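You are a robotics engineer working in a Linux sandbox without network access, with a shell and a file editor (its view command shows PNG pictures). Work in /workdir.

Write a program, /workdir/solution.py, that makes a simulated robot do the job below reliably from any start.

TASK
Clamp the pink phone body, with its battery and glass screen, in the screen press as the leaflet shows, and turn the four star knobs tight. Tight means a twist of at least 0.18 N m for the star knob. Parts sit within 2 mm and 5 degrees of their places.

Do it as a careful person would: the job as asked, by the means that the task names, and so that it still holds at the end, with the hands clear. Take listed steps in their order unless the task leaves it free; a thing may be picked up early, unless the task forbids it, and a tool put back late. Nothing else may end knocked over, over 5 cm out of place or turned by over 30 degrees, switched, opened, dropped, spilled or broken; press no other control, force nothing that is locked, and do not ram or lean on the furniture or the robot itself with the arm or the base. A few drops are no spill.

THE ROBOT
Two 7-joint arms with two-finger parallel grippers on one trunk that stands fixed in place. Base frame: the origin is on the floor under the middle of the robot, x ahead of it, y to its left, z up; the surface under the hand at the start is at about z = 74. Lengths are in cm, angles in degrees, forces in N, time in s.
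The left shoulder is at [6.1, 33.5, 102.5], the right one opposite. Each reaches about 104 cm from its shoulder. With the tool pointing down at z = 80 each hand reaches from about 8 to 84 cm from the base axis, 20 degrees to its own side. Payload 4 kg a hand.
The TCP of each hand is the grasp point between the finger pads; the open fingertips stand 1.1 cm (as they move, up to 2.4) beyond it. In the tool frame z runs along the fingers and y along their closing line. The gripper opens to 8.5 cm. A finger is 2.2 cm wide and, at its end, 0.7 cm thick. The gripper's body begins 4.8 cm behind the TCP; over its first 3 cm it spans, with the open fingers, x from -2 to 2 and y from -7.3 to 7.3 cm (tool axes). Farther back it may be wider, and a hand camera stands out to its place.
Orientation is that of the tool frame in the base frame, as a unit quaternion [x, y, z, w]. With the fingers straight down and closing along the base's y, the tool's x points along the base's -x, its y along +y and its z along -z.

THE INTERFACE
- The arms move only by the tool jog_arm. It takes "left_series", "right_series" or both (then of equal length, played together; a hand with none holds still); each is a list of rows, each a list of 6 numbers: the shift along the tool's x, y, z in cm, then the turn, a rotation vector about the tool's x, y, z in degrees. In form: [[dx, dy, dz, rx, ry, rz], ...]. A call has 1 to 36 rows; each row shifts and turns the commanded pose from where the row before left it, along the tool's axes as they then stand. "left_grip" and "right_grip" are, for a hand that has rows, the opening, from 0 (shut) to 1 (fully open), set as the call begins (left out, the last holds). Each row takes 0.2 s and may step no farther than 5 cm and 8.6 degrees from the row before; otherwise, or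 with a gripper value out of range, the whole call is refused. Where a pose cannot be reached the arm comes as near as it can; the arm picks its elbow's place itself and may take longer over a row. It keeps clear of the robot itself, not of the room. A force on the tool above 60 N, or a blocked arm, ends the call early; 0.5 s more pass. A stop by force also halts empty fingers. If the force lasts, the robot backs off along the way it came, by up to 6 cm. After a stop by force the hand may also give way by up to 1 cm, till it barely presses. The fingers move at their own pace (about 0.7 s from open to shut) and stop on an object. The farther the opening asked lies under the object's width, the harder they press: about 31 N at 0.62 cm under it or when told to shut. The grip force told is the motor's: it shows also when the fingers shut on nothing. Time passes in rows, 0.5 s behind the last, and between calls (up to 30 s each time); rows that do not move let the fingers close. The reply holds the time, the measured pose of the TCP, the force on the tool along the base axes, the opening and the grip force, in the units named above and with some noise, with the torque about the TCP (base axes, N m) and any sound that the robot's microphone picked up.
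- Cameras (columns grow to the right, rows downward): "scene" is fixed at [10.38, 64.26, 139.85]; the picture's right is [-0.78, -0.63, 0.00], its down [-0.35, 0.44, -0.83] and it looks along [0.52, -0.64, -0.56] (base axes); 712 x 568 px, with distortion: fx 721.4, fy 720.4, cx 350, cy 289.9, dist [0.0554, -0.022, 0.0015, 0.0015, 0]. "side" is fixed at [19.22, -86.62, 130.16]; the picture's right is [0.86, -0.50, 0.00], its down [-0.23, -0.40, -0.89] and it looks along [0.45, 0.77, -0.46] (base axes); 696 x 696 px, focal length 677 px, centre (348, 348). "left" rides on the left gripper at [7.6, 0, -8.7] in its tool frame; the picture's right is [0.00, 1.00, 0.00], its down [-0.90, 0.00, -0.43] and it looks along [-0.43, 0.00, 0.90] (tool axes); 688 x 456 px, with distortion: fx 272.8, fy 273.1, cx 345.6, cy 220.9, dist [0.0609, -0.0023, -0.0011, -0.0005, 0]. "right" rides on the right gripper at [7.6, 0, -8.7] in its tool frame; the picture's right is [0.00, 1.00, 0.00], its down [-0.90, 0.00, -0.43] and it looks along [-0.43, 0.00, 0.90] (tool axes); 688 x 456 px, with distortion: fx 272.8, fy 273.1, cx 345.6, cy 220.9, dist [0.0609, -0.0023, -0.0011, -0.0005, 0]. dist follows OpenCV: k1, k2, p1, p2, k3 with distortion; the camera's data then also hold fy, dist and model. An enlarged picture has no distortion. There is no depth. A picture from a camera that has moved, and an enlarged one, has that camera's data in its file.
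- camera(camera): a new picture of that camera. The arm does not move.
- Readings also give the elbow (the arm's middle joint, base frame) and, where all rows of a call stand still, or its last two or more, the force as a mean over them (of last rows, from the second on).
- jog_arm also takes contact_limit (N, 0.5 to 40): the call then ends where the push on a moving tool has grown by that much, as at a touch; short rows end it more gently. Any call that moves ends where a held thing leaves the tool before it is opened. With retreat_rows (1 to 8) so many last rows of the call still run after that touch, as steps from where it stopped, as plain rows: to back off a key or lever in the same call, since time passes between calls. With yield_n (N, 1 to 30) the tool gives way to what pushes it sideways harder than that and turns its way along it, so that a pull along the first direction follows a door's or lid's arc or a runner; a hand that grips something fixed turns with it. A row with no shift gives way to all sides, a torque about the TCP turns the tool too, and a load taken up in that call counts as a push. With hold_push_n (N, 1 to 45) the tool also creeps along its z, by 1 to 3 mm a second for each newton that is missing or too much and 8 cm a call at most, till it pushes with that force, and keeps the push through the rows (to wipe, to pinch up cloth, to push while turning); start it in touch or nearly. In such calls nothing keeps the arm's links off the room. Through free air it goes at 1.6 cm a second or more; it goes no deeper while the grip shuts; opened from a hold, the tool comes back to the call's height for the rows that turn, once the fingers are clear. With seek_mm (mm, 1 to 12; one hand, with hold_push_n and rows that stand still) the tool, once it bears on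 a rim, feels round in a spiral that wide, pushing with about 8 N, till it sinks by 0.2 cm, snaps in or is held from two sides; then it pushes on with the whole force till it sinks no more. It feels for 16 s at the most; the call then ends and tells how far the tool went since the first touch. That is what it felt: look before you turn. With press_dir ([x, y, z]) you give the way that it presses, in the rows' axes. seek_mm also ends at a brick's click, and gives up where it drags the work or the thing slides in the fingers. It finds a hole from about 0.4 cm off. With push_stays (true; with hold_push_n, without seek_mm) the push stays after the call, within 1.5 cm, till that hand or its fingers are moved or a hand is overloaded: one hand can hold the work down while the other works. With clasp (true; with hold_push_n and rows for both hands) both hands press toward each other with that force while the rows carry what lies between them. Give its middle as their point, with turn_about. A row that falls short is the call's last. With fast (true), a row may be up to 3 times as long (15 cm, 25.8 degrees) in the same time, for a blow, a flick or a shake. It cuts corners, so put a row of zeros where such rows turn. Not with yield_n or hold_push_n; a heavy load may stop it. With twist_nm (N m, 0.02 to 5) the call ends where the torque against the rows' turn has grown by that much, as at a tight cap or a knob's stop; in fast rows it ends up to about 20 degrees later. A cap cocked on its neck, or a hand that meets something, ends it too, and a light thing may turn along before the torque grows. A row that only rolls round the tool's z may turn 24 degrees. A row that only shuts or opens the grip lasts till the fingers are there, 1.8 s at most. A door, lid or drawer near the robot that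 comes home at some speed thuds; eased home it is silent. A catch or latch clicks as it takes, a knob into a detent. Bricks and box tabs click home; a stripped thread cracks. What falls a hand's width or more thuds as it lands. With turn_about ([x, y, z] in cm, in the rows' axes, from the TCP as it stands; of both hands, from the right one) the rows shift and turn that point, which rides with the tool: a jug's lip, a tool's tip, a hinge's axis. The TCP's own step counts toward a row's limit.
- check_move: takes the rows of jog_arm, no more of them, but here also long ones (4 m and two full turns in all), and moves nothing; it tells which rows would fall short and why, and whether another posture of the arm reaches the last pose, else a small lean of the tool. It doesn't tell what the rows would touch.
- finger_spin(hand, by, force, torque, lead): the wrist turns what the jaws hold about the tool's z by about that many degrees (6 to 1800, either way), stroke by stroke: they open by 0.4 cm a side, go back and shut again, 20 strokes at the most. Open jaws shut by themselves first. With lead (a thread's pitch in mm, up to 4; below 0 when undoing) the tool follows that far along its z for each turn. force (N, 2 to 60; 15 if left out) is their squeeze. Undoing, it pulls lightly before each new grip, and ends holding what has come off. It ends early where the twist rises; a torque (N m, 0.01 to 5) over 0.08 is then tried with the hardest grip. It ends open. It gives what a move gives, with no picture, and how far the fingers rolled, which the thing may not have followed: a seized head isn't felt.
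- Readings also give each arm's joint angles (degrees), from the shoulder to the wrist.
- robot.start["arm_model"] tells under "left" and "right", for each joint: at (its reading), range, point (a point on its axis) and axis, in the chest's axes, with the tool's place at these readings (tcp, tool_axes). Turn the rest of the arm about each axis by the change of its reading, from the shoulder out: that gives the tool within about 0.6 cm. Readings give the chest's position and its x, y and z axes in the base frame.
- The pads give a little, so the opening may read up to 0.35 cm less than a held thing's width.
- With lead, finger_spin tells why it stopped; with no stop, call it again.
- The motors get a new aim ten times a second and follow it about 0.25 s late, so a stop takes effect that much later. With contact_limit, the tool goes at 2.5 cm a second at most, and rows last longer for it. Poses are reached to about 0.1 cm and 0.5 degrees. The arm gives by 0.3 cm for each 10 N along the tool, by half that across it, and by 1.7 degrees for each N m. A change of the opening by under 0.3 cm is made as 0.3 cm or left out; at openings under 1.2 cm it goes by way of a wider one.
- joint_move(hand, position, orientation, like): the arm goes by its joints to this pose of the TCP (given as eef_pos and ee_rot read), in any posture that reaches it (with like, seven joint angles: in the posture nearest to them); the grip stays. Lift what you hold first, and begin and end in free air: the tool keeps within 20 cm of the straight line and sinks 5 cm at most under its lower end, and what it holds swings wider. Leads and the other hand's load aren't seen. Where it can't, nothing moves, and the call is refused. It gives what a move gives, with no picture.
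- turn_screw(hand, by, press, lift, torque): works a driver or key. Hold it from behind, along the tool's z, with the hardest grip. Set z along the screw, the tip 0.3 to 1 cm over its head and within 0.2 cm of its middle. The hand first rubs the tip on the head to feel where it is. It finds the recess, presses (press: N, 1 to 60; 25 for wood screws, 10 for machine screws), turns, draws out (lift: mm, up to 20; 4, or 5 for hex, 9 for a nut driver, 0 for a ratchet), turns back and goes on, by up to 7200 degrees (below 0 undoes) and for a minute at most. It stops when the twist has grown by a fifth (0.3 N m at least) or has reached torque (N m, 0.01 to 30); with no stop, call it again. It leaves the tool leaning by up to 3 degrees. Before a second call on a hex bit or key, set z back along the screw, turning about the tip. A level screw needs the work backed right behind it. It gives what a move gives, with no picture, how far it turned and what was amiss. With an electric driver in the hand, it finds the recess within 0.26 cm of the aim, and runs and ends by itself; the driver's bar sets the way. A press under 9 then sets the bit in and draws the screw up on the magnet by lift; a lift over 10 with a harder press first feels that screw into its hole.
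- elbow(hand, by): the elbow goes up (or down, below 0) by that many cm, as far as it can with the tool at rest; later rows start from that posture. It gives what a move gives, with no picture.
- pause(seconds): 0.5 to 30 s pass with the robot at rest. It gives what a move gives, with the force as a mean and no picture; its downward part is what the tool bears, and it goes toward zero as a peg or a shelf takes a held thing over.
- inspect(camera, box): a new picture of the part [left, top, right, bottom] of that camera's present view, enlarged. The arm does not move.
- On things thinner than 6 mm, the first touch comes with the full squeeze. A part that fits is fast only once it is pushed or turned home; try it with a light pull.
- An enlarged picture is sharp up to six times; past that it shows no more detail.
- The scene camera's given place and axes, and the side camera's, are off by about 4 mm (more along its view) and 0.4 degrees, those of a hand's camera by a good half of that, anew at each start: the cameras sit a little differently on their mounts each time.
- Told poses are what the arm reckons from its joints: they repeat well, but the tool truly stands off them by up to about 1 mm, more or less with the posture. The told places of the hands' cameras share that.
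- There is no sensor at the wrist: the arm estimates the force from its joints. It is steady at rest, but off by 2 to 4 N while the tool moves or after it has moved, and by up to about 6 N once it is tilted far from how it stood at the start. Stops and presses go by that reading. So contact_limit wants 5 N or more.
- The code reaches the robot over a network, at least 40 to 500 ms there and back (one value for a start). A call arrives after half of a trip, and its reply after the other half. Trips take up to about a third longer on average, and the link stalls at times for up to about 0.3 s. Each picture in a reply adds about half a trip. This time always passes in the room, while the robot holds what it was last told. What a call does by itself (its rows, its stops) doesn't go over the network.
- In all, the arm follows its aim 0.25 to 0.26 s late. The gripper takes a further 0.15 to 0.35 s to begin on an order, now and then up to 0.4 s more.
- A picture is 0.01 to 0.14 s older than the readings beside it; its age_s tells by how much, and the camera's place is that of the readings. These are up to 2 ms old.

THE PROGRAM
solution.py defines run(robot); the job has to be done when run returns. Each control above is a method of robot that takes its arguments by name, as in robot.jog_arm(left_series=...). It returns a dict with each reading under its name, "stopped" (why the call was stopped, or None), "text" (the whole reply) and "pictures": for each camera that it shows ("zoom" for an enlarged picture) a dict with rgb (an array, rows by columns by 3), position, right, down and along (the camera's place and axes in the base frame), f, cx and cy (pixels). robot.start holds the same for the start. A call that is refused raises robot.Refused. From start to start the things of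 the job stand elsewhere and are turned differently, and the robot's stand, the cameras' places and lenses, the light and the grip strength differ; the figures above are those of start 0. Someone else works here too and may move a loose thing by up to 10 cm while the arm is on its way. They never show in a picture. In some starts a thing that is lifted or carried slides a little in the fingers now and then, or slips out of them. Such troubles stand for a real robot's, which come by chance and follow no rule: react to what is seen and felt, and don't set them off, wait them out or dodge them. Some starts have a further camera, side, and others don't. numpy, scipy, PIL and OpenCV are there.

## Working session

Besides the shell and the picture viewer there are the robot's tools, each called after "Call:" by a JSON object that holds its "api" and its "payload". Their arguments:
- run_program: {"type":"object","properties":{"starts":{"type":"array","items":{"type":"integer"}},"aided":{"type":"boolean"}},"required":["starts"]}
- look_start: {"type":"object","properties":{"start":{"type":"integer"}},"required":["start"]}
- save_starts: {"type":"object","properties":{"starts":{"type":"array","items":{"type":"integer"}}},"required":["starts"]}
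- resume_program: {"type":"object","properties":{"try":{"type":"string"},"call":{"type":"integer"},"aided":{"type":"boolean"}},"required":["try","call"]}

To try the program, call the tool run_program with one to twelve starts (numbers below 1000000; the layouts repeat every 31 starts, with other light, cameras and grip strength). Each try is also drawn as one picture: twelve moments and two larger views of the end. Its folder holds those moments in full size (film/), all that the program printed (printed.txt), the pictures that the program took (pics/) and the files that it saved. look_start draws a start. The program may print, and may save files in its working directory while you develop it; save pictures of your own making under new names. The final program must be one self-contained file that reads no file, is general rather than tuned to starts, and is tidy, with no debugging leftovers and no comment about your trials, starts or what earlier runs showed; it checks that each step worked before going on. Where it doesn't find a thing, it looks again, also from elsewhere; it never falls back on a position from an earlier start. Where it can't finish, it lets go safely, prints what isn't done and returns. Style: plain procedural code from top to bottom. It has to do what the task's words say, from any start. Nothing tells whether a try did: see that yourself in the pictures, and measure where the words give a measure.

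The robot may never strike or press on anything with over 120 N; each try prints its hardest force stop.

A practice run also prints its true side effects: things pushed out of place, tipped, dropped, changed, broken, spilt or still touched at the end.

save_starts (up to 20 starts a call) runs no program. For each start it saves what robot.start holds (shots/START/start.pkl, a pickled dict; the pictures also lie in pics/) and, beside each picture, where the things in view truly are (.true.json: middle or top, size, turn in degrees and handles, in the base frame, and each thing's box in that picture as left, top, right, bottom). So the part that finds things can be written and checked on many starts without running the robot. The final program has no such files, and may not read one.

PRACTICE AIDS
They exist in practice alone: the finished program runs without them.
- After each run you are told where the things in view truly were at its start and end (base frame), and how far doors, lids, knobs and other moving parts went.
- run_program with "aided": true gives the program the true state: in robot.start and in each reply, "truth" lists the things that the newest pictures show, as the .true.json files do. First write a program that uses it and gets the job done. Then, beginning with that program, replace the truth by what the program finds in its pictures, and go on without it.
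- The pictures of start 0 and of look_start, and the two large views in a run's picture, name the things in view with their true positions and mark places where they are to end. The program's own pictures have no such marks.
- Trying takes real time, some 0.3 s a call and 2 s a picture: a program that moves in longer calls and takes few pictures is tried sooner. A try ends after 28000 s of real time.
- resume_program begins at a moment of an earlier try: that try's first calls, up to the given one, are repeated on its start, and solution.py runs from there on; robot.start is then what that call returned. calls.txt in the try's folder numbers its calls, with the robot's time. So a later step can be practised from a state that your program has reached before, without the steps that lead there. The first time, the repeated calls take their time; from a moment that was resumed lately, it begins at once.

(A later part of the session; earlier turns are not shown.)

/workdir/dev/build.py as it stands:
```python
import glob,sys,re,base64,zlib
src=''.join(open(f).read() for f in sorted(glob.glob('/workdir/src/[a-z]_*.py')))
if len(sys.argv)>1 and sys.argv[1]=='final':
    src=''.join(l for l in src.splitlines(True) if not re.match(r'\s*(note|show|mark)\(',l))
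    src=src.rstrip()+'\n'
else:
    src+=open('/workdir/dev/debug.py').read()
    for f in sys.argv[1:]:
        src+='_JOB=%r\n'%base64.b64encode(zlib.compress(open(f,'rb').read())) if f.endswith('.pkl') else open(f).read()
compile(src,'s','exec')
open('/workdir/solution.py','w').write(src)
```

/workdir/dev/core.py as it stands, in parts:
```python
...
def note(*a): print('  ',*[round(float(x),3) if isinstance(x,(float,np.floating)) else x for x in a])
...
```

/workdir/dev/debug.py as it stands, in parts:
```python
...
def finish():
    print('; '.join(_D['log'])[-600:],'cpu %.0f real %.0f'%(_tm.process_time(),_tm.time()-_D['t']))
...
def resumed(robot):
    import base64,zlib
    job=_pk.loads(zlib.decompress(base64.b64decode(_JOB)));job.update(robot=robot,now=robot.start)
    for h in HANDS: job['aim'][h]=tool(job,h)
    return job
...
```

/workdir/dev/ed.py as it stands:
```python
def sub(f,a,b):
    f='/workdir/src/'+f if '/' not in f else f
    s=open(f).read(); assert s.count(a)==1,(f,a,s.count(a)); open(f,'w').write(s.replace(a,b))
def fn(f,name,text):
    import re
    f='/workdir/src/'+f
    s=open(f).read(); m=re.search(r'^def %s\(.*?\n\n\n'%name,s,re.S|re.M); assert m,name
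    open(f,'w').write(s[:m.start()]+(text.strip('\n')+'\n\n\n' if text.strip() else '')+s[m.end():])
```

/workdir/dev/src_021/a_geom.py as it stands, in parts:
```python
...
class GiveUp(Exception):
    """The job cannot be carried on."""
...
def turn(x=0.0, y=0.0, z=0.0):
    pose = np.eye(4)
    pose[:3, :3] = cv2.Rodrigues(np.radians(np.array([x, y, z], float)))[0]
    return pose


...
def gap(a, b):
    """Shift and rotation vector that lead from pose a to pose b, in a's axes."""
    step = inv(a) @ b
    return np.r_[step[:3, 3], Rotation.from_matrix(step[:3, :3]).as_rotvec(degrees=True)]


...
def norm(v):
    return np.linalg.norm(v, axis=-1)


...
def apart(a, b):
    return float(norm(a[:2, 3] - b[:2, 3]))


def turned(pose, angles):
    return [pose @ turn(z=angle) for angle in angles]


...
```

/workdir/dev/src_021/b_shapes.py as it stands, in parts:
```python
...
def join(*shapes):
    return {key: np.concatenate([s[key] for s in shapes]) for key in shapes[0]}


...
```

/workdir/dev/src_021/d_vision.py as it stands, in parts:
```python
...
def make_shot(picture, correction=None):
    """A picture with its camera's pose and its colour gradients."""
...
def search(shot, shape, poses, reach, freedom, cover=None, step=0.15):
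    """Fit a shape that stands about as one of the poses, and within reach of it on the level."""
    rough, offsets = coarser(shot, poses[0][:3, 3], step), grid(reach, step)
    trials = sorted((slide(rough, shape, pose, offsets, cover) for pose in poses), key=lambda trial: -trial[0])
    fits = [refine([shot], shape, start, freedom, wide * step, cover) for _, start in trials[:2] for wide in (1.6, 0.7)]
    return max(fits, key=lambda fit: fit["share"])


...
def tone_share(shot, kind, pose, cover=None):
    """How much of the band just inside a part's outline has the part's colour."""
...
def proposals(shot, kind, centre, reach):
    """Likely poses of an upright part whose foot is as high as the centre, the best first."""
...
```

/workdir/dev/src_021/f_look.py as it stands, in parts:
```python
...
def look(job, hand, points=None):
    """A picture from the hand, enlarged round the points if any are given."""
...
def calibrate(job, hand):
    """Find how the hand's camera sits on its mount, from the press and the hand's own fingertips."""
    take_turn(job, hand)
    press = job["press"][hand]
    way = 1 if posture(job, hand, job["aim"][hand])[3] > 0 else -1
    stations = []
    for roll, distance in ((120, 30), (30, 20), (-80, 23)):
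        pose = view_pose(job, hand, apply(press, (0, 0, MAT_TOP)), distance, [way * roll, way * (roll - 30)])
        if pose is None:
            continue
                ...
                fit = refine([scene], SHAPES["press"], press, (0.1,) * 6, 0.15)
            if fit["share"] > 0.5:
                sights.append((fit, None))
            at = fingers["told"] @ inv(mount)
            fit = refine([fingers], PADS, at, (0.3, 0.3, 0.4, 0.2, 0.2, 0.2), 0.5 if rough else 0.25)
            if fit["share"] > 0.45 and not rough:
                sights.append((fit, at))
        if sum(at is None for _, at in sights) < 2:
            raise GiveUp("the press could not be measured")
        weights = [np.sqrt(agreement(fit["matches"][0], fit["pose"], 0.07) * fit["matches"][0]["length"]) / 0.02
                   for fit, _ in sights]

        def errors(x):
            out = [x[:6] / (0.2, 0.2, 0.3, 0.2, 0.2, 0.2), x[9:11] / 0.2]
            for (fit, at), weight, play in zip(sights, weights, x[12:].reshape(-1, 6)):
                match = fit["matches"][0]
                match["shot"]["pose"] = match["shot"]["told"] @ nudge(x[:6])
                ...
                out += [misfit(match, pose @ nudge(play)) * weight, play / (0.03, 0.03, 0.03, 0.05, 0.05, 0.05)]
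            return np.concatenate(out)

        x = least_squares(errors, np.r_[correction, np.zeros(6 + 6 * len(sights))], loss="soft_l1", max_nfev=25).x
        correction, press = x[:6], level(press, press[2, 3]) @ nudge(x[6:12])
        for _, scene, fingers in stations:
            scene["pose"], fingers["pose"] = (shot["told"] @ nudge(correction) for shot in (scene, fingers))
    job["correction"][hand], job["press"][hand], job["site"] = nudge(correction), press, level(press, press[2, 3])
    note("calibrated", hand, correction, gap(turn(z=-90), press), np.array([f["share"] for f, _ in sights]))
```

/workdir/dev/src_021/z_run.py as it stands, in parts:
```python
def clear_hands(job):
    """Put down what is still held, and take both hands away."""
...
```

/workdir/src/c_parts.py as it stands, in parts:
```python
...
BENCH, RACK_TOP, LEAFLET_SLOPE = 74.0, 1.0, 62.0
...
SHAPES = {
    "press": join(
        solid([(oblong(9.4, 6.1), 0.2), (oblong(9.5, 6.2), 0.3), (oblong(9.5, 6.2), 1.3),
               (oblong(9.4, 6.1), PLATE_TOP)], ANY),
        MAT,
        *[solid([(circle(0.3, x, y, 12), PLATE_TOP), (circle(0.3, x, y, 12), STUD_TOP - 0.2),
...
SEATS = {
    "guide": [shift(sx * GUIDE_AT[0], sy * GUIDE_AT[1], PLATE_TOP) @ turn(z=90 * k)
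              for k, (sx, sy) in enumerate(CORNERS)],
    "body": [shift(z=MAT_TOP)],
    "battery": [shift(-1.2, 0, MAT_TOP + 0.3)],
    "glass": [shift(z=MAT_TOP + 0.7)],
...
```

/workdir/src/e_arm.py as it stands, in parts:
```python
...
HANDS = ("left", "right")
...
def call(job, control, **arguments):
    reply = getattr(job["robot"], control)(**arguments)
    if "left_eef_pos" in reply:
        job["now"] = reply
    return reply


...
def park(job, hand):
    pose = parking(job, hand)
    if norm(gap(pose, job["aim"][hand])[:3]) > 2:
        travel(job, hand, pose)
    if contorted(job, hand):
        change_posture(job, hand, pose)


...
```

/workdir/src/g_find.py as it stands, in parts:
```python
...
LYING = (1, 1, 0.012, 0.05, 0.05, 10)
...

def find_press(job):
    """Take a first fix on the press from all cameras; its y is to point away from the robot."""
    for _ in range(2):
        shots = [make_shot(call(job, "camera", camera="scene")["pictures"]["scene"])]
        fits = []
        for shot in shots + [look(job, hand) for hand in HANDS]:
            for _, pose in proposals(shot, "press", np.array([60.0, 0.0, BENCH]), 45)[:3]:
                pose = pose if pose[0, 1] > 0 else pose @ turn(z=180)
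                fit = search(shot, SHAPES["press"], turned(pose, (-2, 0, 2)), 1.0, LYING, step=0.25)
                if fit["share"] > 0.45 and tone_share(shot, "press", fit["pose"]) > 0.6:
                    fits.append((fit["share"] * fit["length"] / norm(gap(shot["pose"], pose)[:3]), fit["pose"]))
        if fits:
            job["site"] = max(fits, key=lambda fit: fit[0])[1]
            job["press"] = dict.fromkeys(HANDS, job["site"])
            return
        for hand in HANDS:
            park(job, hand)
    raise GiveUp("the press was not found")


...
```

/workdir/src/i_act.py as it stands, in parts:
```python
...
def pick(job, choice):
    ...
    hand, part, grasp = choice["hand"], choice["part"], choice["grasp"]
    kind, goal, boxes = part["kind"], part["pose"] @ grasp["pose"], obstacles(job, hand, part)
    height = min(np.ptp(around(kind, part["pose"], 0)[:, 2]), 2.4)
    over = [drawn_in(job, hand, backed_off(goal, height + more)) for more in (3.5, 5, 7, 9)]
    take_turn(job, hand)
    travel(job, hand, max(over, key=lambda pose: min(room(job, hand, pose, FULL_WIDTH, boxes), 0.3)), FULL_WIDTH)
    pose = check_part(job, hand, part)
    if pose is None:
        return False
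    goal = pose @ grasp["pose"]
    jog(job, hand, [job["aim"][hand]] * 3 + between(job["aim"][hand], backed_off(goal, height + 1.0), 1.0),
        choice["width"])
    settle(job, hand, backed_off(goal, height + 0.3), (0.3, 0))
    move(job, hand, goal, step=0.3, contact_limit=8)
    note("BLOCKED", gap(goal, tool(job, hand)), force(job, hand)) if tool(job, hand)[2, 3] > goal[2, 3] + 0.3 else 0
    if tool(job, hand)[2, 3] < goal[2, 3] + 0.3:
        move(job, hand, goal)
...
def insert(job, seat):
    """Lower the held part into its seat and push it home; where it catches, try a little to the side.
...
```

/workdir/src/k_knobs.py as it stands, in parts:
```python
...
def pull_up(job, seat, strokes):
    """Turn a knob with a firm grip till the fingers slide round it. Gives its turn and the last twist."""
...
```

```bash
cd /workdir; python - <<'E'
import re,glob,numpy as np
for run in sorted(glob.glob('runs/02[13]_start*')):
    L=open(run+'/log.txt').read()
    if 'ROUND' not in L: continue
    out=[]
    for k in('body','battery','glass','foam','plate'):
        m=re.findall(r'PLACED %s \[(.*?)\]'%k,L)[-1];v=np.array(m.split(),float)
        out.append('%s %3.0f %3.0f %4.1f'%(k[:2],v[0]*100,v[1]*100,v[5]))
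    g=[np.array(m.split(),float) for m in re.findall(r'PLACED guide \[(.*?)\]',L)]
    out.append('gz '+' '.join('%3.0f'%(100*v[2]) for v in g[-4:]))
    g=[np.array(m.split(),float) for m in re.findall(r'PLACED bar \[(.*?)\]',L)]
    out.append('bar '+' '.join('%3.0f'%(100*np.hypot(*v[:2])) for v in g[-2:]))
    print(run[5:].replace('_start',':').ljust(7),' | '.join(out))
E
dev/lg 023_start1 40 505 130 | grep -E "pushed|PLACED" | cut -c1-90
```

```text
021:0   bo   8   6  0.0 | ba   2   5  0.1 | gl  -2  -7  0.2 | fo   1  -3  0.2 | pl   2  -5 -0.2 | gz  -2  -1  -2  -5 | bar   7   8
021:10  bo  -3   2 -0.2 | ba  -3   5  0.2 | gl   0 -10  0.1 | fo   3  -3 -0.2 | pl   3  -1  0.1 | gz  -0   1  -0  -3 | bar   7   5
021:12  bo  -7  -3  0.0 | ba   2  -1 -0.0 | gl   2  -4  0.1 | fo  -5   2  0.1 | pl   9   1  0.0 | gz  -1   2   1  -1 | bar   7   2
021:13  bo   3  -0  0.1 | ba   5   4  0.0 | gl  -3   6 -0.0 | fo   5   3  0.1 | pl  -7  -7 -0.1 | gz  -2  -1  -2  -1 | bar   7   7
021:14  bo   3   0 -0.1 | ba   3   7  0.2 | gl   2   5 -0.1 | fo   0   1  0.1 | pl  -2  -8  0.1 | gz  -1  -0  -3   2 | bar   9   1
021:16  bo   4   2  0.0 | ba   3   5  0.2 | gl   1   7  0.2 | fo   3   4  0.1 | pl -10  -5  0.2 | gz  -1   1  -1   0 | bar   6   3
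021:17  bo  -2   1  0.0 | ba  -5   6  0.1 | gl   0  -7  0.1 | fo   4   7  0.1 | pl  11  -3 -0.1 | gz  -1   0  -2   0 | bar   4   7
021:18  bo   5   7 -0.1 | ba   2   5  0.1 | gl  -5  -8 -0.3 | fo   6  -1  0.2 | pl   3  -4 -0.1 | gz  -1   0   1  -1 | bar   2   9
021:3   bo   7   5 -0.0 | ba   2   4  0.3 | gl   3   4 -0.1 | fo  11   1 -0.1 | pl  -3   1 -0.3 | gz  -1  -0  -1  -2 | bar   2   8
021:5   bo  -1   8  0.1 | ba   2   6  0.2 | gl  -1   0  0.0 | fo  -2  -1  0.0 | pl   1  -2 -0.1 | gz  -2  -0  -1  -2 | bar   3   4
021:6   bo   1   0 -0.3 | ba   2   6  0.2 | gl  -4  -1 -0.1 | fo   5  -3 -0.1 | pl   8  -0 -0.4 | gz   1   3   2   5 | bar   6   6
023:1   bo   3   8 -0.1 | ba   4   6  0.1 | gl  -3   1  0.1 | fo   3   4  0.1 | pl  -0   7 -0.1 | gz   0   1  -1   6 | bar   6   4
023:11  bo   0  -2  0.1 | ba   2   5  0.2 | gl  -0  -6 -0.1 | fo   4  -2  0.3 | pl   7   1 -0.2 | gz   2   0  -0   2 | bar   8   1
023:18  bo  -4   4  0.1 | ba   2   5  0.1 | gl   5  -4  0.1 | fo   0   8  0.2 | pl  -2   4  0.4 | gz  -1  -1   0   1 | bar   2   5
023:19  bo  -0  -0  0.0 | ba   2   5  0.1 | gl   2  -6 -0.1 | fo   8  -0  0.2 | pl  -8   4  0.0 | gz   1  -1  -0  -1 | bar   8   5
023:2   bo  -1  10  0.1 | ba   3   5  0.2 | gl   2   6 -0.1 | fo  -1  -1  0.2 | pl  -5   0  0.0 | gz  -1  -3   1  -1 | bar   7   6
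023:20  bo   1  -1 -0.0 | ba   1   6  0.1 | gl  -3  -7  0.1 | fo  -3  -4  0.1 | pl -10  -4  0.2 | gz  -2  -2   3  -2 | bar   6   6
023:21  bo   2  -3  0.2 | ba   3   6  0.2 | gl   4   6  0.2 | fo   2   3  0.0 | pl   2   3  0.3 | gz   1   2   1   0 | bar   9   6
023:4   bo  -2  -2 -0.2 | ba   1   5  0.2 | gl   2  -1  0.0 | fo   6  -1  0.1 | pl  -5  -4 -0.1 | gz  -1  -0  -0   1 | bar   7   7
023:7   bo   0   7  0.0 | ba   2   5  0.2 | gl  -0   2  0.1 | fo   3   3  0.1 | pl  -6   0  0.2 | gz   1  -1   0  -1 | bar   2   8
023:8   bo  -3   1 -0.0 | ba   2   5  0.2 | gl   1  -7  0.1 | fo  -5  -7 -0.1 | pl  -9   2 -0.0 | gz   1   4  -0  -1 | bar   8   6
023:9   bo   5   1 -0.1 | ba   1   6  0.1 | gl  -0   1  0.1 | fo  -5   1  0.1 | pl  -4  -1  0.2 | gz   2  -0   1   4 | bar   9   5
[84] pushed 12 [0.04 0.02 0.01 0.11 0.05 0.01] [-0.8 0 1.1]
[89] PLACED guide [0.03 0.02 0 0 0.12 0.06] 0.87 0.64 1.0
[109] pushed 12 [0.02 0 -0.03 -0.21 0.09 0.1] [0.1 2.4 1.3]
[114] PLACED guide [-0.02 0 0.01 0.35 -0.07 0.35] 0.92 0.91 1.0
[136] pushed 12 [0.07 0.02 -0.02 0.09 -0.09 -0.03] [0.9 1.2 2.3]
[141] PLACED guide [0.04 -0.02 -0.01 -0.43 0 0.02] 0.86 0.81 1.0
[162] pushed 12 [0.01 0.01 -0.01 0.1 0.09 0.26] [-0.4 0.5 0.9]
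[167] PLACED guide [0.05 -0.05 0.06 -1.38 -0.23 -1.12] 0.91 0.85 1.0
[188] pushed 6 [0.06 0.01 0.05 0.58 -0.04 -0.09] [0.5 0 0.8]
[193] PLACED body [0.03 0.08 0.01 0.61 -0.12 -0.13] 0.83 0.56 0.92
[318] PLACED battery [0.01 0.05 0.29 0.02 -0.17 0.1] 0.91 0.91 0.63
[337] PLACED battery [0.04 0.06 -0.09 0.1 0.06 0.11] 0.91 0.91 0.58
[398] pushed 5 [0 0 0.01 0 -0.04 0.09] [0.5 2.1 0.9]
[403] PLACED glass [-0.03 0.01 -0.05 -0.08 0.04 0.08] 0.89 0.76 0.78
[427] PLACED foam [0.03 0.04 -0.01 0.28 0.7 0.14] 0.91 0.87 1.0
[448] pushed 6 [0.01 0.07 -0.04 -0.03 0.22 -0.13] [0.1 2.8 0.]
[453] PLACED plate [0 0.07 -0.12 0.01 0.11 -0.13] 0.88 0.81 1.0
[474] pushed 7 [0.05 0.04 -0.02 0.06 0.03 -0.06] [1.2 1.9 0.4]
[479] PLACED bar [0.02 0.06 0 -0.34 0.1 -0.03] 0.92 0.58 1.0
[500] pushed 7 [-0.06 -0.03 0 -0.05 0.24 -0.09] [2.2 3.5 2.2]
[505] PLACED bar [0.03 -0.02 0.01 -0.02 1.13 -0.04] 0.9 0.58 1.0
```

```bash
cd /workdir; python - <<'E'
import re,glob,numpy as np
for run in sorted(glob.glob('runs/02[13]_start*')):
    L=open(run+'/log.txt').read()
    if 'ROUND' not in L: continue
    out=[]
    for k in('body','battery','glass','foam'):
        m=re.findall(r'PLACED %s \[(.*?)\]'%k,L)[-1];v=np.array(m.split(),float)
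        out.append('%s %3.0f %4.1f %4.1f'%(k[:2],v[2]*100,v[3],v[4]))
    g=[np.array(m.split(),float) for m in re.findall(r'PLACED guide \[(.*?)\]',L)]
    out.append('gt '+' '.join('%3.1f'%(np.hypot(*v[3:5])) for v in g[-4:]))
    print(run[5:].replace('_start',':').ljust(7),' | '.join(out))
E
dev/lg 023_start1 155 167 130
```

```text
021:0   bo  -1  0.3 -0.1 | ba  -8  0.2 -0.0 | gl  -8  0.2 -0.1 | fo  -6 -0.1  0.3 | gt 0.3 0.2 0.2 1.0
021:10  bo   3  0.6 -0.0 | ba  -6  0.2  0.1 | gl  -6 -0.0 -0.5 | fo   8  0.1  1.2 | gt 0.1 0.8 0.0 0.5
021:12  bo   3  0.5  0.0 | ba  -9  0.0 -0.0 | gl  -2  0.2  0.2 | fo   0 -0.2  0.9 | gt 0.4 0.2 0.3 0.6
021:13  bo   0  0.1  0.0 | ba  -7  0.2  0.2 | gl  -5  0.1 -0.0 | fo  -3  0.2 -0.2 | gt 0.1 0.1 0.2 0.5
021:14  bo   4  0.5 -0.1 | ba  -9 -0.0  0.1 | gl  -4  0.1 -0.1 | fo  -1  0.2 -0.4 | gt 0.2 0.3 0.7 0.1
021:16  bo   3  0.5 -0.1 | ba -10 -0.0 -0.1 | gl  -2  0.2 -0.1 | fo  -2  0.2 -0.6 | gt 0.2 0.2 0.3 0.2
021:17  bo  -2  0.5  0.0 | ba  -7  0.1  0.1 | gl  -7 -0.1 -0.1 | fo  -6  0.0  0.5 | gt 0.2 0.1 0.4 0.3
021:18  bo   8  0.2  0.2 | ba -10  0.0  0.1 | gl  -6  0.2  0.1 | fo  -3 -0.3  0.7 | gt 0.1 0.3 0.4 0.2
021:3   bo   3  0.4 -0.2 | ba -10  0.0  0.1 | gl  -2  0.1 -0.3 | fo  -2  0.3  0.0 | gt 0.2 0.6 0.4 0.4
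021:5   bo  -0  0.6  0.0 | ba  -9  0.3  0.2 | gl  -5  0.3  0.1 | fo  -6  0.2 -0.4 | gt 0.1 0.5 0.1 0.1
021:6   bo   5  0.5 -0.2 | ba  -7 -0.1  0.0 | gl  -2  0.2 -0.0 | fo   0 -0.3  0.4 | gt 0.3 0.2 0.7 1.0
023:1   bo   1  0.6 -0.1 | ba  -9  0.1  0.1 | gl  -5 -0.1  0.0 | fo  -1  0.3  0.7 | gt 0.1 0.4 0.4 1.4
023:11  bo   6  0.4 -0.3 | ba  -7 -0.1  0.1 | gl  -0  0.1 -0.2 | fo   1  0.2  0.2 | gt 0.2 0.1 0.1 0.5
023:18  bo   1  0.6 -0.2 | ba  -9  0.1  0.1 | gl  -8 -0.3 -0.1 | fo  -4 -0.2  0.3 | gt 0.3 0.1 0.7 0.1
023:19  bo   1  0.4  0.0 | ba -11  0.1  0.1 | gl  -4 -0.4 -0.0 | fo  -1  0.2 -0.3 | gt 0.2 0.3 0.4 0.3
023:2   bo   6  0.6 -0.2 | ba  -8  0.0  0.0 | gl  -1  0.1 -0.2 | fo   4  0.1 -1.0 | gt 0.5 0.4 0.2 0.1
023:20  bo   3  0.5 -0.1 | ba  -9  0.1 -0.0 | gl  -5 -0.4  0.1 | fo  -5 -0.3  0.4 | gt 0.1 0.3 0.6 0.5
023:21  bo   4  0.0  0.3 | ba  -9 -0.1 -0.1 | gl  -4  0.1 -0.2 | fo   7  0.2 -0.6 | gt 0.2 0.3 0.5 0.2
023:4   bo   4  0.4 -0.1 | ba  -9  0.1 -0.0 | gl  -6  0.2 -0.0 | fo  -4  0.3  0.3 | gt 0.1 0.2 0.2 0.2
023:7   bo   3  0.5 -0.1 | ba  -4  0.6  0.2 | gl  -1  0.4 -0.2 | fo  -0  0.3 -0.7 | gt 0.1 0.1 0.3 0.6
023:8   bo   6  0.4 -0.1 | ba  -8 -0.1  0.1 | gl   2 -0.4  0.1 | fo   1 -0.4 -0.4 | gt 0.2 0.3 0.4 0.4
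023:9   bo   5  0.3 -0.2 | ba -10 -0.1 -0.0 | gl  -3  0.1  0.1 | fo   1 -0.2 -0.1 | gt 0.2 0.1 0.2 1.1
[155] press [0.01 -0.02 0 0.01 -0.02 -0.06] 0.81 0.79 163.67
[159] hover [0.05 0.03 1.07 0.03 0.14 0.11] [1.4 1.1 0.2]
[160] entered [0 0 0.36 0.03 0.14 0.11] 0.9 [-0.2 2.2 0.2]
[161] held guide [0.01 0 0 0.18 -0.05 0.15] 0.94 0.86 1.0 2.6
[162] <jog_arm> stopped in row 9 force
[162] pushed 12 [0.01 0.01 -0.01 0.1 0.09 0.26] [-0.4 0.5 0.9]
[163] held guide [0 0 0 0.14 -0.05 -0.09] 0.95 0.86 1.0 2.6
[166] press [0.01 0.03 0 0.05 -0.08 -0.05] 0.82 0.79 188.54
[167] PLACED guide [0.05 -0.05 0.06 -1.38 -0.23 -1.12] 0.91 0.85 1.0
[167] PLAN body left [0 0 -2.03 0 0 -180.] 7.2 [50.83 22.32 74.95] 0 ['seat']
```

```bash
cd /workdir; cat > dev/xs.py <<'E'

def run(robot):
    job=resumed(robot)
    call(job,'pause',seconds=30);call(job,'pause',seconds=30)
    for k in (3,1,3,1,3,1,0,2):
        print(k,np.array(pull_up(job,SEATS['knob'][k],1)),end='; ')
    clear_hands(job)
    finish()
E
python dev/build.py runs/023_start1/job_0985.pkl dev/xs.py
```

```text
(no output)
```

Call:
{"api": "resume_program", "payload": {"try": "023_start1", "call": 985}}

```text
start 1: the program ran to its end; ended at 1754 s after 187 calls; force stops 0; side effects: none; picture: runs/026_start1/film.png
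truly, at the start (base frame, cm): corner guide middle [53.7, -10.8, 75.2], turned 179.0 degrees; corner guide middle [45.3, -12.1, 75.2], turned -110.0 degrees; corner guide middle [55.6, -16.6, 75.2], turned -104.0 degrees; corner guide middle [70.1, -28.5, 75.2], turned -87.0 degrees; pink phone body middle [50.8, 22.3, 75.3], turned 1.0 degrees; slim battery middle [51.0, 13.3, 75.2], turned 1.0 degrees; glass screen middle [71.1, 23.0, 75.1], turned 19.0 degrees; foam pad middle [74.1, 14.5, 75.3], turned 19.0 degrees; pressure plate middle [46.4, -39.2, 74.5], turned 137.0 degrees; cross bar middle [75.5, -20.4, 74.5], turned -100.0 degrees; cross bar middle [60.2, -24.6, 74.5], turned 44.0 degrees; star knob middle [68.0, -39.8, 75.0], turned 141.0 degrees; star knob middle [51.9, -0.2, 75.0], turned -50.0 degrees; star knob middle [83.2, -26.3, 75.0], turned -123.0 degrees; star knob middle [93.6, -32.6, 75.0], turned -26.0 degrees; parts rest middle [50.9, 17.8, 74.5], turned -89.0 degrees
truly, at the end (base frame, cm): corner guide middle [62.8, -11.0, 76.6], turned 180.0 degrees; corner guide middle [62.8, 0.9, 76.6], turned 91.0 degrees; corner guide middle [68.2, 1.0, 76.6], turned 0.0 degrees; corner guide middle [68.2, -11.0, 76.6], turned -90.0 degrees; pink phone body middle [65.5, -5.1, 75.9], turned -90.0 degrees; glass screen middle [65.5, -5.1, 76.4], turned -90.0 degrees; foam pad middle [65.5, -5.0, 76.9], turned -89.0 degrees; pressure plate middle [65.6, -5.0, 77.7], turned -90.0 degrees; cross bar middle [65.5, -8.7, 78.7], turned -90.0 degrees; cross bar middle [65.5, -1.4, 78.7], turned 90.0 degrees; star knob middle [60.7, -8.6, 80.2], turned -24.0 degrees; star knob middle [70.3, -8.6, 80.2], turned 117.0 degrees; star knob middle [60.7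, -1.4, 80.2], turned 7.0 degrees; star knob middle [70.3, -1.4, 80.2], turned -174.0 degrees; yellow lead middle [45.8, 44.0, 74.2]; green lead middle [45.8, 55.4, 74.2]
3 [45.16  0.04]; 1 [26.98  0.06]; 3 [0.23 0.33]; 1 [0.07 0.4 ]; 3 [0.23 0.29]; 1 [0.14 0.35]; 0 [0.71 0.31]; 2 [0.57 0.31];  cpu 5 real 297
```

```bash
cd /workdir; cat > /tmp/e4.py <<'E'
import sys; sys.path.insert(0,'/workdir/dev')
from ed import *
fn('g_find.py','find_press','''
def spot_press(job):
    """Take a first fix on the press from all cameras; its y is to point away from the robot."""
    shots = [make_shot(call(job, "camera", camera="scene")["pictures"]["scene"])]
    fits = []
    for shot in shots + [look(job, hand) for hand in HANDS]:
        for _, pose in proposals(shot, "press", np.array([60.0, 0.0, BENCH]), 45)[:3]:
            pose = pose if pose[0, 1] > 0 else pose @ turn(z=180)
            fit = search(shot, SHAPES["press"], turned(pose, (-2, 0, 2)), 1.0, LYING, step=0.25)
            if fit["share"] > 0.45 and tone_share(shot, "press", fit["pose"]) > 0.6:
                fits.append((fit["share"] * fit["length"] / norm(gap(shot["pose"], pose)[:3]), fit["pose"]))
    return max(fits, key=lambda fit: fit[0])[1] if fits else None


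def find_press(job):
    """Find the press and measure it with each hand, till both agree."""
    for _ in range(3):
        pose = spot_press(job)
        if pose is not None:
            job["site"], job["press"] = pose, dict.fromkeys(HANDS, pose)
            if all(calibrate(job, hand) for hand in HANDS) and apart(*job["press"].values()) < 0.6:
                return
        note("NOPRESS")
        for hand in HANDS:
            park(job, hand)
    raise GiveUp("the press was not found")
''')
sub('f_look.py','''            raise GiveUp("the press could not be measured")''','''            return False''')
sub('f_look.py','''np.array([f["share"] for f, _ in sights]))
''','''np.array([f["share"] for f, _ in sights]))
    return True
''')
sub('f_look.py','''"""Find how the hand's camera sits on its mount, from the press and the hand's own fingertips."""''','''"""Measure the press, and from it and the fingertips how the hand's camera sits. Tells whether that worked."""''')
E
python /tmp/e4.py; python dev/build.py dev/xd.py
```

```text
(no output)
```

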